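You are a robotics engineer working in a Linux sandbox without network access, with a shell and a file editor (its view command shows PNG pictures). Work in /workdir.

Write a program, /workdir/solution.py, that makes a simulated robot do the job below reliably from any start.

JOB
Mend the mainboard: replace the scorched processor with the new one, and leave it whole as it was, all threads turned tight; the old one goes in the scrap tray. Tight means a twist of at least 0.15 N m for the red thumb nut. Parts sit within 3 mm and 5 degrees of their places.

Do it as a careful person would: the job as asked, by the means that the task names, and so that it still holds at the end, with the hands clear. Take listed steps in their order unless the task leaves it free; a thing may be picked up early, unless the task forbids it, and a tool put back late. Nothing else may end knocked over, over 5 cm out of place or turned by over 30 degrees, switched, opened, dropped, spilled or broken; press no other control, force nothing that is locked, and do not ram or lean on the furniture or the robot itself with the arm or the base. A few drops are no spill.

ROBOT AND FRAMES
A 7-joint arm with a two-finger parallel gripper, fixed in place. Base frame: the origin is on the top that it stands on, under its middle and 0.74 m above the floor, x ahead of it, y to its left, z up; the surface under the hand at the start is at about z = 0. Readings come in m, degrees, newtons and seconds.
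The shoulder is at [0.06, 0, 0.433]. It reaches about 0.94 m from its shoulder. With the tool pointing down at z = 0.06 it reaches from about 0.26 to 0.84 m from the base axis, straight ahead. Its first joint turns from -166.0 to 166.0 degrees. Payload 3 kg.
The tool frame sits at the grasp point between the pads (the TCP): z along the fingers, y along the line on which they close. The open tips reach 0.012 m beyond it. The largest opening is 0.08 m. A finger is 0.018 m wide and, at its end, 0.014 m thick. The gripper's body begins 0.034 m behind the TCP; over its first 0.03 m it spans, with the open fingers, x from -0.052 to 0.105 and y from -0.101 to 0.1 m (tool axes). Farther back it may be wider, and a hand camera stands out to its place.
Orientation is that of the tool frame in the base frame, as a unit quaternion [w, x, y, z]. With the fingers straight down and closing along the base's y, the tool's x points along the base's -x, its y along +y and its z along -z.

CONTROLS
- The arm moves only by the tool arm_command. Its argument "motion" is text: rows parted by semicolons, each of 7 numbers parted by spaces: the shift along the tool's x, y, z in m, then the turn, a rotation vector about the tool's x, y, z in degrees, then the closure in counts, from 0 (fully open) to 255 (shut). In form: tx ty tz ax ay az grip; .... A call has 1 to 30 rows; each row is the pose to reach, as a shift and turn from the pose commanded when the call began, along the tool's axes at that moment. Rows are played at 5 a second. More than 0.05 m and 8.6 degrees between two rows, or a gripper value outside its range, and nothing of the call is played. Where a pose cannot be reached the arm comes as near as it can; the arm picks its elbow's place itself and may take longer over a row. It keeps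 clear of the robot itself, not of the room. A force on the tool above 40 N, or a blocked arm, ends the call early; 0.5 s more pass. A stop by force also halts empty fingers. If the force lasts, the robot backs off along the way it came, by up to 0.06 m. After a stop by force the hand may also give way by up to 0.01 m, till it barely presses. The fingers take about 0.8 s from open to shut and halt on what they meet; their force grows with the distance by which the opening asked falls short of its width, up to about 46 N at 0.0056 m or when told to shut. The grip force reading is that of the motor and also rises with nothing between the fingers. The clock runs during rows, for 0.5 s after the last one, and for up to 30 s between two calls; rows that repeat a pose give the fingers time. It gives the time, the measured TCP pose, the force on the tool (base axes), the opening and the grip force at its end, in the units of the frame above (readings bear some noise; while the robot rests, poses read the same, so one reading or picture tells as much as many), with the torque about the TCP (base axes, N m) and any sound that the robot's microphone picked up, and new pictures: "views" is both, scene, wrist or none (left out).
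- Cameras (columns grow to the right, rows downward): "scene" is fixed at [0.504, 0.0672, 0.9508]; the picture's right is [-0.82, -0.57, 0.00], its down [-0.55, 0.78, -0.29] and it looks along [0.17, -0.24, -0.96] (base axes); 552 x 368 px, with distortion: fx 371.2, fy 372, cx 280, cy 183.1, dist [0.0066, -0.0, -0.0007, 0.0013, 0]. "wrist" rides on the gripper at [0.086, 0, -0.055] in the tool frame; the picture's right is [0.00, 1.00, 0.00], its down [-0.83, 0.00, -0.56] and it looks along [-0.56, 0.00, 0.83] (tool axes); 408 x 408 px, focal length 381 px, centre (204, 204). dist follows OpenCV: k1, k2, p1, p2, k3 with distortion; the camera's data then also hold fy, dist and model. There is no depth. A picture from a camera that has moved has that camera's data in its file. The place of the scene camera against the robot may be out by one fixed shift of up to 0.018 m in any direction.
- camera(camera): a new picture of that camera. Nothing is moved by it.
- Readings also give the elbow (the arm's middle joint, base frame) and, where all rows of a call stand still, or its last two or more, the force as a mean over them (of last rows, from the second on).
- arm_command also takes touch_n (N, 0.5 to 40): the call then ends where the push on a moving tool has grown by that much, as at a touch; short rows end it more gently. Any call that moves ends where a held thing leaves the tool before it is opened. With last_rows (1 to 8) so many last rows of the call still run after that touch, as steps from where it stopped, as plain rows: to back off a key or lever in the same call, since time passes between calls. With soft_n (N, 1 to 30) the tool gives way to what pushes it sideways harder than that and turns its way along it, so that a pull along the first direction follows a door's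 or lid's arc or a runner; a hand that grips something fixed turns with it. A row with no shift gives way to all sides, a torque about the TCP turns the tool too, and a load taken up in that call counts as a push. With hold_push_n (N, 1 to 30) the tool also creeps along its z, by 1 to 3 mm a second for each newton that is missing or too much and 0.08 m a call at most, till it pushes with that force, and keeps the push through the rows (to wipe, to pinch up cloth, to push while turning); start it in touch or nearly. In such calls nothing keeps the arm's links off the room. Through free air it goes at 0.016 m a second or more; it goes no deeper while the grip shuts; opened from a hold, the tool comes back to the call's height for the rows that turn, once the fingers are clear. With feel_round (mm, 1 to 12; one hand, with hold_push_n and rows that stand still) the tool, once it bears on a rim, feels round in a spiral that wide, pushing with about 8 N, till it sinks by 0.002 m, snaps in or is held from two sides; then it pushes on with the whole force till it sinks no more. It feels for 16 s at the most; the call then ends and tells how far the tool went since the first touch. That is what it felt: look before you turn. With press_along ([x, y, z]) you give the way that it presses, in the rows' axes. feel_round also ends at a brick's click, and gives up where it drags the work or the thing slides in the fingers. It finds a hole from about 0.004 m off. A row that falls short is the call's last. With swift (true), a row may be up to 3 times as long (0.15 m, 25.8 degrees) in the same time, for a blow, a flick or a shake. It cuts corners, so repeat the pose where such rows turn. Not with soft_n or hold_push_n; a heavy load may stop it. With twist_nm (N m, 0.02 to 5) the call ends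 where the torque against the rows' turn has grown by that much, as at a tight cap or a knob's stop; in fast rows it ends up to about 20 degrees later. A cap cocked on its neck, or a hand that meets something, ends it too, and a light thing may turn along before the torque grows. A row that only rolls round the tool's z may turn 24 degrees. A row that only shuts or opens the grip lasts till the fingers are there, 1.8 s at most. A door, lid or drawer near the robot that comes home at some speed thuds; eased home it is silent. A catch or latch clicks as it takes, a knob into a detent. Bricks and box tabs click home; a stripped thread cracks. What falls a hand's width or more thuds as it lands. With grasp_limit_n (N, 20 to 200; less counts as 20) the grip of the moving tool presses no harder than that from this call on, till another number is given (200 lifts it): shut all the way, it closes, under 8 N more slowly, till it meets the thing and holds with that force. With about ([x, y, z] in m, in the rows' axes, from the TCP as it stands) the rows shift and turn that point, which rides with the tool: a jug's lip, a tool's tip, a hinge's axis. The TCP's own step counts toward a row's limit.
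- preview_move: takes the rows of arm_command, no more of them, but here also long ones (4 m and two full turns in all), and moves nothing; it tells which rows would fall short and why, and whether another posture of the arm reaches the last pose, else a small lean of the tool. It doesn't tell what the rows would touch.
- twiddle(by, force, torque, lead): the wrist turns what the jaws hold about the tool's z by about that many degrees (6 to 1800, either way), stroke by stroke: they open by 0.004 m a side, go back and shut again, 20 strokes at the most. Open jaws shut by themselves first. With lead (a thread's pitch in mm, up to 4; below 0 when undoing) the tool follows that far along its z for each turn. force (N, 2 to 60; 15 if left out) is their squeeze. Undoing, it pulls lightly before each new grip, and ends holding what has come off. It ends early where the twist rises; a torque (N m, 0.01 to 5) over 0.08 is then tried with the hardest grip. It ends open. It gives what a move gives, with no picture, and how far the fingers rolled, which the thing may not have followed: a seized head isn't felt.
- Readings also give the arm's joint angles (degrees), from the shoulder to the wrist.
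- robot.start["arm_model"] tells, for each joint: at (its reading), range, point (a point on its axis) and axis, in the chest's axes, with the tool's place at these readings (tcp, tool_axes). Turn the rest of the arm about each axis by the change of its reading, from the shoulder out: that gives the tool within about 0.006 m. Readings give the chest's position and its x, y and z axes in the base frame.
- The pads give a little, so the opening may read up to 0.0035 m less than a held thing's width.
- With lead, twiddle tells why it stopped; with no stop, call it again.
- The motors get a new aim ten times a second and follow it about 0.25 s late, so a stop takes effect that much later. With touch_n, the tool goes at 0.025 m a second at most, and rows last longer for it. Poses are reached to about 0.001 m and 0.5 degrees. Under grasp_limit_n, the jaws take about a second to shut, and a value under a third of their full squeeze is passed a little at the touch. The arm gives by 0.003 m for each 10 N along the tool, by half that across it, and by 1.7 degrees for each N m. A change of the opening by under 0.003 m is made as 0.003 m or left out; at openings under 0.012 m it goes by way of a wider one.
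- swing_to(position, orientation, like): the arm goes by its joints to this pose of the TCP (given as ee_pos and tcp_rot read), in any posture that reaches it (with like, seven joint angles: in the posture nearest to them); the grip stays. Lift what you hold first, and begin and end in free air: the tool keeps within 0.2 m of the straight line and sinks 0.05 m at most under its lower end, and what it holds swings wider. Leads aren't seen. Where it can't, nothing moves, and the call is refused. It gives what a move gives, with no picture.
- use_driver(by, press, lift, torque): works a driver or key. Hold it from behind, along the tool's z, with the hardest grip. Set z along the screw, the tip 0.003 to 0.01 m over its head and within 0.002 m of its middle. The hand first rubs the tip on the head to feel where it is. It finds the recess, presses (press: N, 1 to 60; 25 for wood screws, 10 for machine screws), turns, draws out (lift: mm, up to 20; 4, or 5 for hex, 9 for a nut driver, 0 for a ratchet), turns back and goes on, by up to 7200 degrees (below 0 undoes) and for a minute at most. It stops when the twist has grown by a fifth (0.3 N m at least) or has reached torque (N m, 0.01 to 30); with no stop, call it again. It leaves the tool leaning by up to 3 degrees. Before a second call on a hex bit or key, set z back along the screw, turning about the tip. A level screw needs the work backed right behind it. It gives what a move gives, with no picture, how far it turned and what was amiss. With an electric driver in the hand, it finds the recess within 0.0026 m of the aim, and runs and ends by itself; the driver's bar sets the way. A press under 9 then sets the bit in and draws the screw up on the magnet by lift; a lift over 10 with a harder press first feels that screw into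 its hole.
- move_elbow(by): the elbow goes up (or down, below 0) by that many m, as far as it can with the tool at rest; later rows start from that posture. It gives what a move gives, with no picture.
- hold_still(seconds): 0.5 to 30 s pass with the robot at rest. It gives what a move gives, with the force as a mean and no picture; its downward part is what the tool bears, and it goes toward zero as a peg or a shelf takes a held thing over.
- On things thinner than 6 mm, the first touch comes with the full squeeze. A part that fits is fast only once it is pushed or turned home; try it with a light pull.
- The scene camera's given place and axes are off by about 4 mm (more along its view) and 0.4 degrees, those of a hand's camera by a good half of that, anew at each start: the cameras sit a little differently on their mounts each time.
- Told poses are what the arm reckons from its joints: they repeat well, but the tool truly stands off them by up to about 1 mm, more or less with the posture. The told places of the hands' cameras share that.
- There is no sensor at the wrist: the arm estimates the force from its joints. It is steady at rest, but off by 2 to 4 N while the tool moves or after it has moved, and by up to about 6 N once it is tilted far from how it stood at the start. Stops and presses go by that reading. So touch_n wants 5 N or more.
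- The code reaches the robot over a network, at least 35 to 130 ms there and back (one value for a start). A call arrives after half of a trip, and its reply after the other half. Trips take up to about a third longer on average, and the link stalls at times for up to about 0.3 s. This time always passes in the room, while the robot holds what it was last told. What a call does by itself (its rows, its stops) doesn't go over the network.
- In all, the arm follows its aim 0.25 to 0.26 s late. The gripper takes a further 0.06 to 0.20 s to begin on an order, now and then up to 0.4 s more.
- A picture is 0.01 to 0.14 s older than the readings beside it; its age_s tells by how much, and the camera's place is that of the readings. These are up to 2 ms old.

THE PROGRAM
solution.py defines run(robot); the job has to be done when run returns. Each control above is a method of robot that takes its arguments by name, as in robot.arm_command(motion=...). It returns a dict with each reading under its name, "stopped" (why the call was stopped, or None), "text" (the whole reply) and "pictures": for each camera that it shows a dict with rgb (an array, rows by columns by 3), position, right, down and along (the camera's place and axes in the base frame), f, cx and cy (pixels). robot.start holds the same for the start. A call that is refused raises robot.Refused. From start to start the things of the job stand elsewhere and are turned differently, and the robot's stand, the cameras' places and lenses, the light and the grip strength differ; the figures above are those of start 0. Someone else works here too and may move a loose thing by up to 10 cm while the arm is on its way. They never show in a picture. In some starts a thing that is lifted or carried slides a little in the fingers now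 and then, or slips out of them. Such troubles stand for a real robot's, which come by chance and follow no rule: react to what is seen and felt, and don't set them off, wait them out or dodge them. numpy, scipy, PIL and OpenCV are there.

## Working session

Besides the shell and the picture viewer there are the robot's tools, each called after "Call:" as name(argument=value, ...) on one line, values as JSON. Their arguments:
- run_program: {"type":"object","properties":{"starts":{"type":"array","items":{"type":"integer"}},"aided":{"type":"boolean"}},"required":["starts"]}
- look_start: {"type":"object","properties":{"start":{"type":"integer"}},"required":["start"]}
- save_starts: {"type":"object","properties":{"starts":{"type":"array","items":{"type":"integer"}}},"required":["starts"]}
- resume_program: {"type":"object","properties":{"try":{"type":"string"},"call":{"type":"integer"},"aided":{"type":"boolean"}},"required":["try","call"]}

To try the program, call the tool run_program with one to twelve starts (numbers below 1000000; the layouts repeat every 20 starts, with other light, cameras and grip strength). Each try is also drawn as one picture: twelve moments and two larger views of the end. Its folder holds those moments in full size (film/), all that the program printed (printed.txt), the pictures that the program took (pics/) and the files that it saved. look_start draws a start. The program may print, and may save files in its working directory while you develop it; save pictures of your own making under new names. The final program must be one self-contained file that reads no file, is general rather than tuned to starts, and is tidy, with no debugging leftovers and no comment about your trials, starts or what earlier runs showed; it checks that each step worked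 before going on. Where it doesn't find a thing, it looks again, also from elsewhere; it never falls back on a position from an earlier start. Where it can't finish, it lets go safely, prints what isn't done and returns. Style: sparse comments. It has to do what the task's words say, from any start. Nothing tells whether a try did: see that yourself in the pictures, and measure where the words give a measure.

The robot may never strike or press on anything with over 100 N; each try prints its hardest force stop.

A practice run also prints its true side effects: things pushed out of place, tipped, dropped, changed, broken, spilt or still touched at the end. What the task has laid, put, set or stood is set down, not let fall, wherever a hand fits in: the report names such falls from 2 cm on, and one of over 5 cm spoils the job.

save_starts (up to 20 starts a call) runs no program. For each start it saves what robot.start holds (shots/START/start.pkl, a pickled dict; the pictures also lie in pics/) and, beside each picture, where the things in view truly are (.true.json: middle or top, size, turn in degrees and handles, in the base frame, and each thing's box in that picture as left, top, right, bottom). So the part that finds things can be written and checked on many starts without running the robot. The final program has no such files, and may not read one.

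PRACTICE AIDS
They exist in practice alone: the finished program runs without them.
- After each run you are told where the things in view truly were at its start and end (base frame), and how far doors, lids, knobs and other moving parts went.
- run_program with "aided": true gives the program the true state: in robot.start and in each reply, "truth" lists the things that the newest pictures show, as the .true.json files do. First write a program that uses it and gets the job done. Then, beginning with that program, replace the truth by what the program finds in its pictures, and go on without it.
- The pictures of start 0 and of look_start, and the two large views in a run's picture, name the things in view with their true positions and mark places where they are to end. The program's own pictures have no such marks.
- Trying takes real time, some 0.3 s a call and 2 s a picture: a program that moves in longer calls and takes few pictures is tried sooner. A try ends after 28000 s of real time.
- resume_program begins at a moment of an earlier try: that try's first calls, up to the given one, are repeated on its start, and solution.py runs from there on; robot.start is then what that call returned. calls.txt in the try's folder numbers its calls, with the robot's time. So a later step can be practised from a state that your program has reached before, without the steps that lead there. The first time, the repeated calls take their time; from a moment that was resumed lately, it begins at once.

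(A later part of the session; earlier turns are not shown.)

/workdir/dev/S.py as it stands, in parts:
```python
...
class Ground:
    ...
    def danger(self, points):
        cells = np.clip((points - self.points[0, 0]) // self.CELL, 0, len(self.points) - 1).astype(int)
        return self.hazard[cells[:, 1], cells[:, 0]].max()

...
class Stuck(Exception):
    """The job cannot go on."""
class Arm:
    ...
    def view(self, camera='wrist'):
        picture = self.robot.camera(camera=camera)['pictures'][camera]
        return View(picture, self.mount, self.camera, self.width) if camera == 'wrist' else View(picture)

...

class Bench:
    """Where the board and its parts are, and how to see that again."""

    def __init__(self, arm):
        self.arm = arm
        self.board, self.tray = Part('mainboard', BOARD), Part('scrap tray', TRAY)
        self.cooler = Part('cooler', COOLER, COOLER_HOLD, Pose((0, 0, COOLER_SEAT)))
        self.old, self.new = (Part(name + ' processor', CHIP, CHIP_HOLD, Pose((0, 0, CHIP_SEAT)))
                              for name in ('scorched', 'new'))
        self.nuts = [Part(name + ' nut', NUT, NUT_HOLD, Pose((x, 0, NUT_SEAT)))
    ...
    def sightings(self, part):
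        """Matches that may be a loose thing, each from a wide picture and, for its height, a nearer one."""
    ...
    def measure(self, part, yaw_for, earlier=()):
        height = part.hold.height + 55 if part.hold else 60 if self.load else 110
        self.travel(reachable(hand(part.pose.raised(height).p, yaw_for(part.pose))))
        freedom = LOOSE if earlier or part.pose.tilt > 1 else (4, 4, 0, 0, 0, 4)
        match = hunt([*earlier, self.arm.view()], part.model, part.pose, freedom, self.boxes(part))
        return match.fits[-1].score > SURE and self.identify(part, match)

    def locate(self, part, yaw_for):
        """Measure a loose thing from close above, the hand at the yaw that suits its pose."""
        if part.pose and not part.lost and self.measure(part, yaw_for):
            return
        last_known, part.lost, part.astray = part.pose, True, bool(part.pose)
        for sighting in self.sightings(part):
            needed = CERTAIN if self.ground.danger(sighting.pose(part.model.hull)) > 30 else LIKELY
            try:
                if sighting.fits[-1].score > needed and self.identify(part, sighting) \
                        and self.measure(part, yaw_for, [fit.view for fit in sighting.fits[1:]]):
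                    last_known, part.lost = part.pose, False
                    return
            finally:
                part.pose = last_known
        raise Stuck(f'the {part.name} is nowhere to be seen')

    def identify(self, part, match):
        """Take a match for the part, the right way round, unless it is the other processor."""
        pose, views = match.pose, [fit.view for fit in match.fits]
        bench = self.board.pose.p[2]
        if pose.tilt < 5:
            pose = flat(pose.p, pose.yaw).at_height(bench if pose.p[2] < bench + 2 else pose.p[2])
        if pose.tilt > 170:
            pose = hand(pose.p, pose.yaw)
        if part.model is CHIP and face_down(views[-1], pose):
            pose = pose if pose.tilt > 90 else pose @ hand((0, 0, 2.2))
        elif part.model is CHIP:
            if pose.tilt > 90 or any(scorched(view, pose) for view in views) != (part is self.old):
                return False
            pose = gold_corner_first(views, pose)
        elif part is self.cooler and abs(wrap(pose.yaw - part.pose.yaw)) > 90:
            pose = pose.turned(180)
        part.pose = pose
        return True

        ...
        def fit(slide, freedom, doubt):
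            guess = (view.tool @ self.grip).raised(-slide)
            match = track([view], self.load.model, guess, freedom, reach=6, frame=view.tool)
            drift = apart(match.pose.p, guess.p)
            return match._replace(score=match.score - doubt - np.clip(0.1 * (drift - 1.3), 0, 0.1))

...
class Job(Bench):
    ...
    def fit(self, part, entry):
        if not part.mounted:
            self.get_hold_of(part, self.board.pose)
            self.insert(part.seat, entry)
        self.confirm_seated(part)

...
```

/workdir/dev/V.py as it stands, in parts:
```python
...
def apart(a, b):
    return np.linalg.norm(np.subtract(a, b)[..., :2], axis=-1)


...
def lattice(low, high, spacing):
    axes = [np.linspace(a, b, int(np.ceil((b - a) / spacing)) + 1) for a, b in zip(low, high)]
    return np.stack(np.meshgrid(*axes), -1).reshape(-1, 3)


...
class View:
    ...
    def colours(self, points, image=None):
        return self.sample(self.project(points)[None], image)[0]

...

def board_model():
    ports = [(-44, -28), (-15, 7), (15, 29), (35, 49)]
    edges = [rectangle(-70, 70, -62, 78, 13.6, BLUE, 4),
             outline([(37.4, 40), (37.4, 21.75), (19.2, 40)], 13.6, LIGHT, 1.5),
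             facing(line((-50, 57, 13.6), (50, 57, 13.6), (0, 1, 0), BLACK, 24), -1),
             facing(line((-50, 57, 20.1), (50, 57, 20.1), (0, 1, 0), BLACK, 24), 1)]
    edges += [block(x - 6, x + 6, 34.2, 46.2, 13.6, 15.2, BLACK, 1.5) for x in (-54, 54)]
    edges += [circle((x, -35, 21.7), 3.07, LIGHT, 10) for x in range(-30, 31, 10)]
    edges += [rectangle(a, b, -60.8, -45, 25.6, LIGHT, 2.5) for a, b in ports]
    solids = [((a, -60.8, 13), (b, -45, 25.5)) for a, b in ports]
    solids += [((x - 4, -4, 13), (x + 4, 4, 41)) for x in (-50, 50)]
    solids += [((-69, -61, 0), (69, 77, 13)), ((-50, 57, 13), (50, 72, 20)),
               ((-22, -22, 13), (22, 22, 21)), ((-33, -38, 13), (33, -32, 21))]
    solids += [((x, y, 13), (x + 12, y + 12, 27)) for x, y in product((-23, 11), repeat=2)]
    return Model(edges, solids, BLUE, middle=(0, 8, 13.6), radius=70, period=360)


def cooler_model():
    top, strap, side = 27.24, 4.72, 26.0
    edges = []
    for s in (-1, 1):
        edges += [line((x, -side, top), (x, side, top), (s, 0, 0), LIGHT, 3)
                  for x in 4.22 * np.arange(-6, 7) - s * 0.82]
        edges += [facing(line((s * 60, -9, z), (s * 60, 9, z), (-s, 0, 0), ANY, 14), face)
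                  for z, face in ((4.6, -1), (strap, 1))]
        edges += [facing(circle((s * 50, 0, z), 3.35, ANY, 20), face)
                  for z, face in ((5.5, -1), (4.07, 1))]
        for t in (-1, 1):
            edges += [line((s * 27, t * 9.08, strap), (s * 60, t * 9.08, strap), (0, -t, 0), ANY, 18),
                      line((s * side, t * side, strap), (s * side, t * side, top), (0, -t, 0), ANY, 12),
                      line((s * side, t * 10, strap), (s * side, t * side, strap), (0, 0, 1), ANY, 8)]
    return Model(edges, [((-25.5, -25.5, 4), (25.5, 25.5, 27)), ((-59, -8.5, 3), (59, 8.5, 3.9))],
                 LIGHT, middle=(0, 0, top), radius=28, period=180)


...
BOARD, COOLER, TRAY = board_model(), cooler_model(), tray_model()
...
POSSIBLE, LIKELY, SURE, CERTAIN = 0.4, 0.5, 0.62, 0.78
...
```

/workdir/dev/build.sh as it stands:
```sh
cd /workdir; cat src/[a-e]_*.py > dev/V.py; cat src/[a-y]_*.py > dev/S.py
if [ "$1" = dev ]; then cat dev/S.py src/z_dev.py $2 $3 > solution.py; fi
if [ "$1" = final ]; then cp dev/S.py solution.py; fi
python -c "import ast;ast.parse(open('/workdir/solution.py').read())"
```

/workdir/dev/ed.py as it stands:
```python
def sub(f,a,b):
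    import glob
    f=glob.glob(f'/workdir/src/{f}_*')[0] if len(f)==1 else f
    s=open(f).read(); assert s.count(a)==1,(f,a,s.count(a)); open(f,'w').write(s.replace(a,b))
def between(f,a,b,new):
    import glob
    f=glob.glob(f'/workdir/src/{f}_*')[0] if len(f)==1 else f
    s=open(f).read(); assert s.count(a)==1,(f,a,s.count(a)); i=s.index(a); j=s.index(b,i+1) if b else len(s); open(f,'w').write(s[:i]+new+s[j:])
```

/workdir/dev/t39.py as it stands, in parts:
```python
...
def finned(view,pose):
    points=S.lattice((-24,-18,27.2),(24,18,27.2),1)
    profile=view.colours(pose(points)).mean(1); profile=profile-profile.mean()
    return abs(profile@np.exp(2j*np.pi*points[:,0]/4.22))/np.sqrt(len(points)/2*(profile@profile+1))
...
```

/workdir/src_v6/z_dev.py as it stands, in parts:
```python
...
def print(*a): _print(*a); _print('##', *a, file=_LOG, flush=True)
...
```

```bash
cd /workdir; ls; d=$(ls -d */022_start123 2>/dev/null || ls -d 022_start123); echo $d; awk '/^14[0-9] /{f=1} /^260 /{f=0} f' $d/log.txt | grep -E "##|T finned|take|close_on|fit (measure|sightings|cross)" | cut -c1-200 | head -70
```

```text
dev
pics
runs
shots
solution.py
src
src_v1
src_v2
src_v3
src_v4
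src_v5
src_v6
start0
summ.py
runs/022_start123
142 t596 remove_cooler>get_hold_of>pick>close_on  [ 530.2 -304.1   97.3] y-0.5 tl0.2 F[-0.1, 0.4, -0.7] Tz0.27 w64.4/0.1 q3,7 2,-30 
143 t598 remove_cooler>get_hold_of>pick>close_on>feel {'touch_n': 7} [ 529.9 -304.    60. ] y-0.5 tl0.2 F[-0.4, -0.5, 0.4] Tz0.47 w64.4/0.1 q3,7 2,-29 
144 t602 remove_cooler>get_hold_of>pick>close_on>feel {'touch_n': 5} [ 529.6 -303.4   47.1] y-0.5 tl0.2 F[-0.3, 0.1, 0.1] Tz0.47 w64.4/0.1 q3,7 2,-29 
145 t603 remove_cooler>get_hold_of>pick>take>grasp {'grasp_limit_n': 35} [ 529.5 -303.4   47. ] y-0.5 tl0.2 F[-0.2, 0.1, 0.1] Tz0.44 w51.9/31.8 q3,7 2,-29 
146 t605 remove_cooler>get_hold_of>pick>take>rise {'touch_n': 12} [ 529.9 -303.6   61.7] y-0.5 tl0.2 F[0.8, 0.6, -1.9] Tz-0.02 w51.9/32.1 q3,7 2,-29 
## Mishap: FORCED DROP cooler
      T finned cooler [ 536. -320.   45.] -178.0 50 [0.013, 0.078]
      fit cross_bearing COOLER 0.40/220 [ 552.4  -474.95   27.24] y57.52 tl47.1 d [ 0.25 -0.11 -0.   -0.75 -2.19  0.43] *10/23 first 0.14
      fit cross_bearing COOLER 0.44/217 [ 552.28 -474.8    27.13] y59.27 tl45.8 d [ 0.04  0.04 -0.21 -1.37 -0.27  1.41] *0/25 first 0.44
      fit cross_bearing COOLER 0.44/217 [ 552.28 -474.8    27.13] y59.27 tl45.8 d [ 0.04  0.04 -0.21 -1.37 -0.27  1.41] *0/1 first 0.44
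      fit cross_bearing COOLER 0.50/200 [ 724.58 -310.3    -4.72] y178.43 tl53.7 d [ 1.57 -1.5  -2.59 -0.26 -0.44  0.28] *0/23 first 0.50
      fit cross_bearing COOLER 0.54/201 [ 726.86 -310.65   -6.8 ] y178.70 tl58.7 d [-1.77  3.17 -3.6   2.01 -4.61 -2.17] *8/25 first 0.45
      fit cross_bearing COOLER 0.45/226 [ 709.14 -296.88    6.  ] y-27.19 tl30.3 d [ 0.16 -0.8  -0.99 -4.76  1.2   0.29] *3/23 first 0.40
      fit cross_bearing COOLER 0.48/220 [ 703.6  -300.82    4.81] y-23.69 tl38.1 d [ 2.36  1.36  0.18 -9.27  4.22 -1.68] *15/25 first 0.41
      fit cross_bearing COOLER 0.40/223 [ 695.83 -298.4     9.51] y147.22 tl18.0 d [-0.2   0.17 -0.85 -3.06  1.9  -0.6 ] *4/23 first 0.38
      fit cross_bearing COOLER 0.39/223 [ 696.37 -296.      8.22] y149.87 tl17.2 d [-0.99  0.72 -1.73 -0.12 -1.26  2.59] *4/25 first 0.39
      fit cross_bearing COOLER 0.54/201 [ 726.86 -310.65   -6.8 ] y178.70 tl58.7 d [-1.77  3.17 -3.6   2.01 -4.61 -2.17] *0/3 first 0.54
      fit cross_bearing COOLER 0.62/254 [ 538.1  -310.54   32.  ] y34.49 tl52.6 d [ 1.42 -0.68 -1.98  0.17  1.56  0.5 ] *12/23 first 0.40
      fit cross_bearing COOLER 0.63/181 [ 541.65 -312.59   30.31] y41.45 tl59.9 d [-0.69  0.15 -2.53  8.54  0.84 -0.14] *6/25 first 0.60
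      fit cross_bearing COOLER 0.53/263 [ 537.76 -317.88   23.66] y-9.83 tl15.3 d [ 0.28 -2.61 -1.71  3.17  1.61 -1.55] *9/23 first 0.44
      fit cross_bearing COOLER 0.51/263 [ 537.65 -318.26   23.12] y-10.18 tl15.2 d [-0.02 -0.52 -0.42 -0.28  0.32 -0.36] *0/25 first 0.51
      fit cross_bearing COOLER 0.49/266 [ 535.1  -315.05   14.7 ] y1.80 tl36.7 d [ 0.15 -1.29 -1.98  3.09  0.94  1.08] *6/23 first 0.43
      fit cross_bearing COOLER 0.51/263 [ 542.76 -315.5    11.04] y4.74 tl41.1 d [-0.99 -2.43 -2.61  5.18  1.7   1.18] *11/25 first 0.50
      fit cross_bearing COOLER 0.45/227 [ 541.75 -328.72   -1.45] y168.02 tl3.0 d [-1.28 -1.12  0.51  2.4  -1.79  0.53] *0/23 first 0.45
      fit cross_bearing COOLER 0.48/219 [ 551.02 -331.52   -3.88] y168.23 tl8.4 d [-0.93 -1.32 -2.51 -5.45  0.67  0.06] *16/25 first 0.46
      fit cross_bearing COOLER 0.42/255 [ 536.2  -318.85    9.76] y169.36 tl2.4 d [ 0.62  0.51 -0.27 -2.32  0.53  1.06] *4/23 first 0.42
      fit cross_bearing COOLER 0.50/245 [ 544.12 -324.91    9.44] y169.56 tl1.5 d [-0.31  2.02 -0.4  -1.22 -0.82  0.21] *16/25 first 0.42
      fit cross_bearing COOLER 0.63/181 [ 541.65 -312.59   30.31] y41.45 tl59.9 d [-0.69  0.15 -2.53  8.54  0.84 -0.14] *0/5 first 0.63
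      fit measure COOLER 0.52/254 [ 533.5  -309.48   31.54] y40.99 tl61.3 d [ 0.14  0.62  1.39  1.52 -0.07 -1.45] *17/25 first 0.47
      fit cross_bearing COOLER 0.44/265 [ 516.75 -258.81   34.43] y-75.13 tl55.0 d [-1.36  0.04  3.06 -0.73 -0.67  0.15] *11/23 first 0.29
      fit cross_bearing COOLER 0.44/265 [ 518.62 -262.98   32.94] y-80.23 tl54.8 d [-1.22  1.03 -1.8  -5.26 -2.39 -0.99] *1/25 first 0.40
      fit cross_bearing COOLER 0.44/265 [ 518.62 -262.98   32.94] y-80.23 tl54.8 d [-1.22  1.03 -1.8  -5.26 -2.39 -0.99] *0/1 first 0.44
      fit cross_bearing COOLER 0.61/253 [ 721.27 -143.89   -0.36] y80.86 tl49.5 d [-1.12 -1.41 -1.31 -0.62 -0.15  0.05] *1/23 first 0.56
      fit cross_bearing COOLER 0.63/247 [ 714.14 -136.66    7.58] y85.00 tl49.7 d [2.62 5.77 5.84 0.23 0.37 2.73] *17/25 first 0.61
      fit cross_bearing COOLER 0.49/252 [ 747.56 -147.08   11.78] y-84.23 tl31.6 d [ 2.1  -0.51 -0.99  0.66  0.93 -0.1 ] *5/23 first 0.32
      fit cross_bearing COOLER 0.50/238 [ 745.54 -148.67   13.68] y-83.24 tl35.9 d [-2.19  2.88  0.53  4.23  4.61  0.86] *5/25 first 0.47
      fit cross_bearing COOLER 0.40/260 [ 708.57 -174.01   29.74] y41.77 tl19.5 d [ 0.65 -1.44  1.36 -0.49  2.88 -2.08] *10/23 first 0.31
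      fit cross_bearing COOLER 0.42/261 [ 707.63 -174.88   30.16] y40.15 tl19.8 d [-1.33  0.11  0.17 -0.95  1.95 -1.77] *0/25 first 0.42
      fit cross_bearing COOLER 0.38/256 [ 727.22 -147.71   -4.41] y85.95 tl7.5 d [-0.51 -2.19 -2.64  0.2  -7.45 -1.31] *0/23 first 0.38
      fit cross_bearing COOLER 0.46/252 [ 735.5  -154.6    -4.42] y83.10 tl4.7 d [ 1.13 -0.2  -0.05  3.4  -1.55 -2.93] *22/25 first 0.40
      fit cross_bearing COOLER 0.63/247 [ 714.14 -136.66    7.58] y85.00 tl49.7 d [2.62 5.77 5.84 0.23 0.37 2.73] *0/4 first 0.63
      fit cross_bearing COOLER 0.57/216 [ 715.02 -297.25   11.72] y-4.63 tl49.7 d [-0.02 -2.48 -3.77 -6.53 -0.97  1.06] *6/23 first 0.56
      fit cross_bearing COOLER 0.60/215 [ 719.19 -292.47    6.4 ] y-3.41 tl50.1 d [ 4.51 -2.74 -3.28 -1.18  0.29  0.48] *20/25 first 0.57
      fit cross_bearing COOLER 0.46/253 [ 712.78 -301.4    13.1 ] y160.89 tl30.9 d [-0.18 -0.17 -0.14  1.19  1.64  0.18] *5/23 first 0.37
      fit cross_bearing COOLER 0.46/255 [ 709.61 -300.67   14.64] y161.08 tl32.1 d [ 0.17 -0.32  1.86 -0.47 -2.11  0.4 ] *2/25 first 0.45
      fit cross_bearing COOLER 0.37/203 [ 699.86 -298.21   18.14] y154.43 tl4.3 d [ 0.15 -1.78  2.06  0.18  4.27  0.96] *6/23 first 0.33
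      fit cross_bearing COOLER 0.41/215 [ 701.7  -293.33   19.06] y154.21 tl12.1 d [ 0.65  3.78  0.76  7.79 -3.59 -1.  ] *20/25 first 0.35
      fit cross_bearing COOLER 0.37/235 [ 710.14 -297.86    8.81] y-33.18 tl14.0 d [-0.66  2.02  1.93 -0.01  2.89 -3.65] *3/23 first 0.30
      fit cross_bearing COOLER 0.37/224 [ 702.92 -293.63    5.11] y-29.97 tl14.4 d [ 2.9  -3.51 -2.77  0.66 -1.12  3.16] *23/25 first 0.34
      fit cross_bearing COOLER 0.37/209 [ 696.64 -296.63   23.3 ] y152.54 tl2.8 d [ 0.97 -1.18 -1.73  2.19  1.74  0.42] *9/23 first 0.33
      fit cross_bearing COOLER 0.39/234 [ 685.77 -297.22   25.89] y153.07 tl3.2 d [ 4.23 -1.76  2.37 -0.53  5.26  0.53] *15/25 first 0.36
      fit cross_bearing COOLER 0.60/215 [ 719.19 -292.47    6.4 ] y-3.41 tl50.1 d [ 4.51 -2.74 -3.28 -1.18  0.29  0.48] *0/5 first 0.60
      fit cross_bearing COOLER 0.48/200 [ 566.42 -164.05   52.25] y166.66 tl61.1 d [1.24 0.73 0.2  4.52 0.06 2.23] *18/23 first 0.45
      fit cross_bearing COOLER 0.48/200 [ 565.46 -159.18   54.4 ] y168.84 tl61.0 d [2.5  0.21 0.18 0.2  0.19 3.64] *4/25 first 0.47
      fit cross_bearing COOLER 0.48/200 [ 565.46 -159.18   54.4 ] y168.84 tl61.0 d [2.5  0.21 0.18 0.2  0.19 3.64] *0/1 first 0.48
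      fit cross_bearing COOLER 0.50/245 [ 522.22 -298.51   43.32] y-0.67 tl22.5 d [ 0.85 -0.43 -2.28 -2.03  0.97 -1.  ] *16/23 first 0.45
      fit cross_bearing COOLER 0.67/244 [ 529.96 -306.44   41.62] y-0.09 tl43.3 d [-0.31 -0.59 -1.59 20.85  1.3   0.02] *22/25 first 0.50
      fit cross_bearing COOLER 0.50/226 [ 533.36 -324.82    0.57] y-17.37 tl26.5 d [ 1.05  0.52 -2.89 -1.82 -2.01  1.44] *2/23 first 0.47
      fit cross_bearing COOLER 0.53/223 [ 538.25 -326.01   -1.35] y-16.09 tl25.3 d [ 1.94 -0.85 -1.19 -1.22 -1.3   0.83] *3/25 first 0.50
      fit cross_bearing COOLER 0.67/187 [ 533.91 -306.13   28.69] y29.35 tl57.7 d [ 0.61 -1.56 -1.51  6.49  2.03  3.97] *10/23 first 0.40
      fit cross_bearing COOLER 0.67/183 [ 533.62 -304.66   28.61] y33.86 tl59.2 d [-0.37 -1.4   2.1   2.27  1.17  1.95] *4/25 first 0.62
      fit cross_bearing COOLER 0.51/244 [ 537.98 -315.64   13.  ] y179.96 tl1.7 d [ 0.17 -0.16 -0.01  0.36 -1.67  1.49] *5/23 first 0.47
      fit cross_bearing COOLER 0.53/249 [ 540.57 -317.24   10.37] y177.86 tl2.8 d [ 1.49  1.62 -2.58 -1.58 -3.63 -2.09] *3/25 first 0.51
      fit cross_bearing COOLER 0.49/217 [ 536.74 -318.48   -4.84] y170.55 tl1.4 d [ 0.62 -0.68 -2.84 -0.02 -1.36  0.13] *0/23 first 0.49
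      fit cross_bearing COOLER 0.51/216 [ 536.98 -318.21   -5.59] y170.66 tl1.8 d [-0.82  3.64 -0.76 -1.25 -0.26  0.08] *4/25 first 0.48
      fit cross_bearing COOLER 0.67/183 [ 533.62 -304.66   28.61] y33.86 tl59.2 d [-0.37 -1.4   2.1   2.27  1.17  1.95] *2/5 first 0.67
      fit measure COOLER 0.48/256 [ 528.8  -307.47   28.18] y31.02 tl59.1 d [-0.85  0.59 -1.1   0.63  1.7  -2.61] *5/25 first 0.47
      fit cross_bearing COOLER 0.35/253 [ 572.41 -135.9    43.52] y131.08 tl29.3 d [-0.69  0.28  0.08 -0.04 -2.7  -1.8 ] *15/23 first 0.28
      fit cross_bearing COOLER 0.35/255 [ 570.57 -135.64   41.76] y133.33 tl31.9 d [-0.17 -1.71 -2.21 -5.97  1.48 -0.87] *2/25 first 0.33
      fit cross_bearing COOLER 0.35/255 [ 570.57 -135.64   41.76] y133.33 tl31.9 d [-0.17 -1.71 -2.21 -5.97  1.48 -0.87] *0/1 first 0.35
```

```bash
cd /workdir; d=runs/022_start123; awk '/^14[0-9] /{f=1} /^300 /{f=0} f' $d/log.txt | grep -E "##|T finned|take>grasp|fit measure" | cut -c1-150 | head -40
```

```text
145 t603 remove_cooler>get_hold_of>pick>take>grasp {'grasp_limit_n': 35} [ 529.5 -303.4   47. ] y-0.5 tl0.2 F[-0.2, 0.1, 0.1] Tz0.44 w51.9/31.8 q3,7 2
## Mishap: FORCED DROP cooler
      T finned cooler [ 536. -320.   45.] -178.0 50 [0.013, 0.078]
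      fit measure COOLER 0.52/254 [ 533.5  -309.48   31.54] y40.99 tl61.3 d [ 0.14  0.62  1.39  1.52 -0.07 -1.45] *17/25 first 0.47
      fit measure COOLER 0.48/256 [ 528.8  -307.47   28.18] y31.02 tl59.1 d [-0.85  0.59 -1.1   0.63  1.7  -2.61] *5/25 first 0.47
      fit measure COOLER 0.60/184 [ 540.12 -319.01   21.95] y-24.67 tl49.2 d [-0.07 -0.45  0.33  2.85 -0.42  0.55] *11/25 first 0.58
      fit measure COOLER 0.40/87 [ 525.68 -277.9    12.59] y-52.79 tl61.9 d [ 0.14  1.63 -0.24 -2.73  0.67 -0.42] *19/25 first 0.36
      fit measure COOLER 0.41/256 [ 515.55 -268.11   22.87] y-71.09 tl31.2 d [ 0.4   0.36 -0.92  1.34 -1.52 -0.32] *0/25 first 0.41
      fit measure COOLER 0.73/161 [ 535.73 -307.43   36.39] y6.77 tl56.0 d [-0.6   0.84  0.87  5.47 -0.28  0.33] *4/25 first 0.69
242 t1212 remove_cooler>get_hold_of>pick>take>grasp {'grasp_limit_n': 35} [ 535.9 -324.4   47.4] y-88.8 tl56.1 F[3.3, 0.9, -2.9] Tz0.66 w51.9/32.0 q3,
## Mishap: FORCED DROP cooler
      T finned cooler [ 652. -367.   14.] -102.0 0 [0.0, 0.027]
      fit measure COOLER 0.89/223 [ 651.6  -367.26   -0.22] y77.68 tl0.3 d [ 0.41 -0.18 -0.21  0.2  -0.28  0.37] *0/1 first 0.89
258 t1253 remove_cooler>get_hold_of>pick>take>grasp {'grasp_limit_n': 35} [ 651.2 -367.6   20.3] y-102.3 tl0.2 F[0.5, -0.5, -0.2] Tz0.14 w51.9/32.4 q3
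## Mishap: FORCED DROP cooler
      T finned cooler [ 655. -376.   14.] -13.0 3 [-0.003, 0.032]
      fit measure COOLER 0.81/212 [ 654.28 -376.26    1.02] y167.06 tl3.2 d [-0.09  0.25  1.03 -0.07 -3.16  0.02] *0/1 first 0.81
274 t1326 remove_cooler>get_hold_of>pick>take>grasp {'grasp_limit_n': 35} [ 654.5 -376.3   19.8] y-12.9 tl0.3 F[-0.6, 0.6, -1.3] Tz0.3 w51.9/32.0 q3,7
      T finned cooler [ 677. -380.   58.] 89.0 4 [0.04, 0.075]
## Done: lift off the cooler
      T finned cooler [ 676. -381.   14.] 90.0 0 [0.0, 0.027]
      fit measure TRAY 0.75/80 [ 503.17 -105.5    -0.01] y1.46 tl0.0 d [-1.7   0.1  -0.    0.   -0.   -0.14] *0/25 first 0.75
295 t1367 scrap_old>get_hold_of>pick>take>grasp {'grasp_limit_n': 22} [ 530.4 -303.    31.7] y-90.2 tl0.2 F[1.6, 0.6, -1.6] Tz0.09 w36.7/19.6 q3,7 4,6
## Mishap: FORCED DROP scorched processor
```

```bash
cd /workdir/dev; python - <<'EOF'
from ed import *
sub('h','''class Bench:
''','''def finned(view, pose):
    """Whether stripes at the even pitch of the cooler's fins show there."""
    points = lattice((-24, -18, COOLER.top), (24, 18, COOLER.top), 1)
    shades = view.colours(pose(points)).mean(1)
    shades -= shades.mean()
    ripple = abs(shades @ np.exp(2j * np.pi * points[:, 0] / FIN_PITCH))
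    return ripple > 0.3 * np.sqrt(len(points) / 2 * (shades @ shades + 1))


class Bench:
''')
sub('d','''def board_model():''','''FIN_PITCH = 4.22


def board_model():''')
sub('d','for x in 4.22 * np.arange','for x in FIN_PITCH * np.arange')
between('h','    def locate(self','    def identify(','''    def convincing(self, part, sighting):
        """Print may pass for a part, so more is asked of a sighting in an unlikely place."""
        pose, last = sighting.pose, sighting.fits[-1]
        if part is self.cooler and apart(pose.p, part.pose.p) > 50 and not finned(last.view, pose):
            return False
        return last.score > (CERTAIN if self.ground.danger(pose(part.model.hull)) > 30 else LIKELY)

    def locate(self, part, yaw_for):
        """Measure a loose thing from close above, the hand at the yaw that suits its pose."""
        if part.pose and not part.lost and self.measure(part, yaw_for):
            return
        last_known, part.lost, part.astray = part.pose, True, bool(part.pose)
        for sighting in self.sightings(part):
            try:
                if (self.convincing(part, sighting) and self.identify(part, sighting)
                        and self.measure(part, yaw_for, [fit.view for fit in sighting.fits[1:]])):
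                    last_known, part.lost = part.pose, False
                    return
            finally:
                part.pose = last_known
        raise Stuck(f'the {part.name} is nowhere to be seen')

''')
EOF
sh build.sh dev; python -c "import S; print(S.COOLER.top)"; cp -r ../src ../src_v7
```

```text
27.0
```

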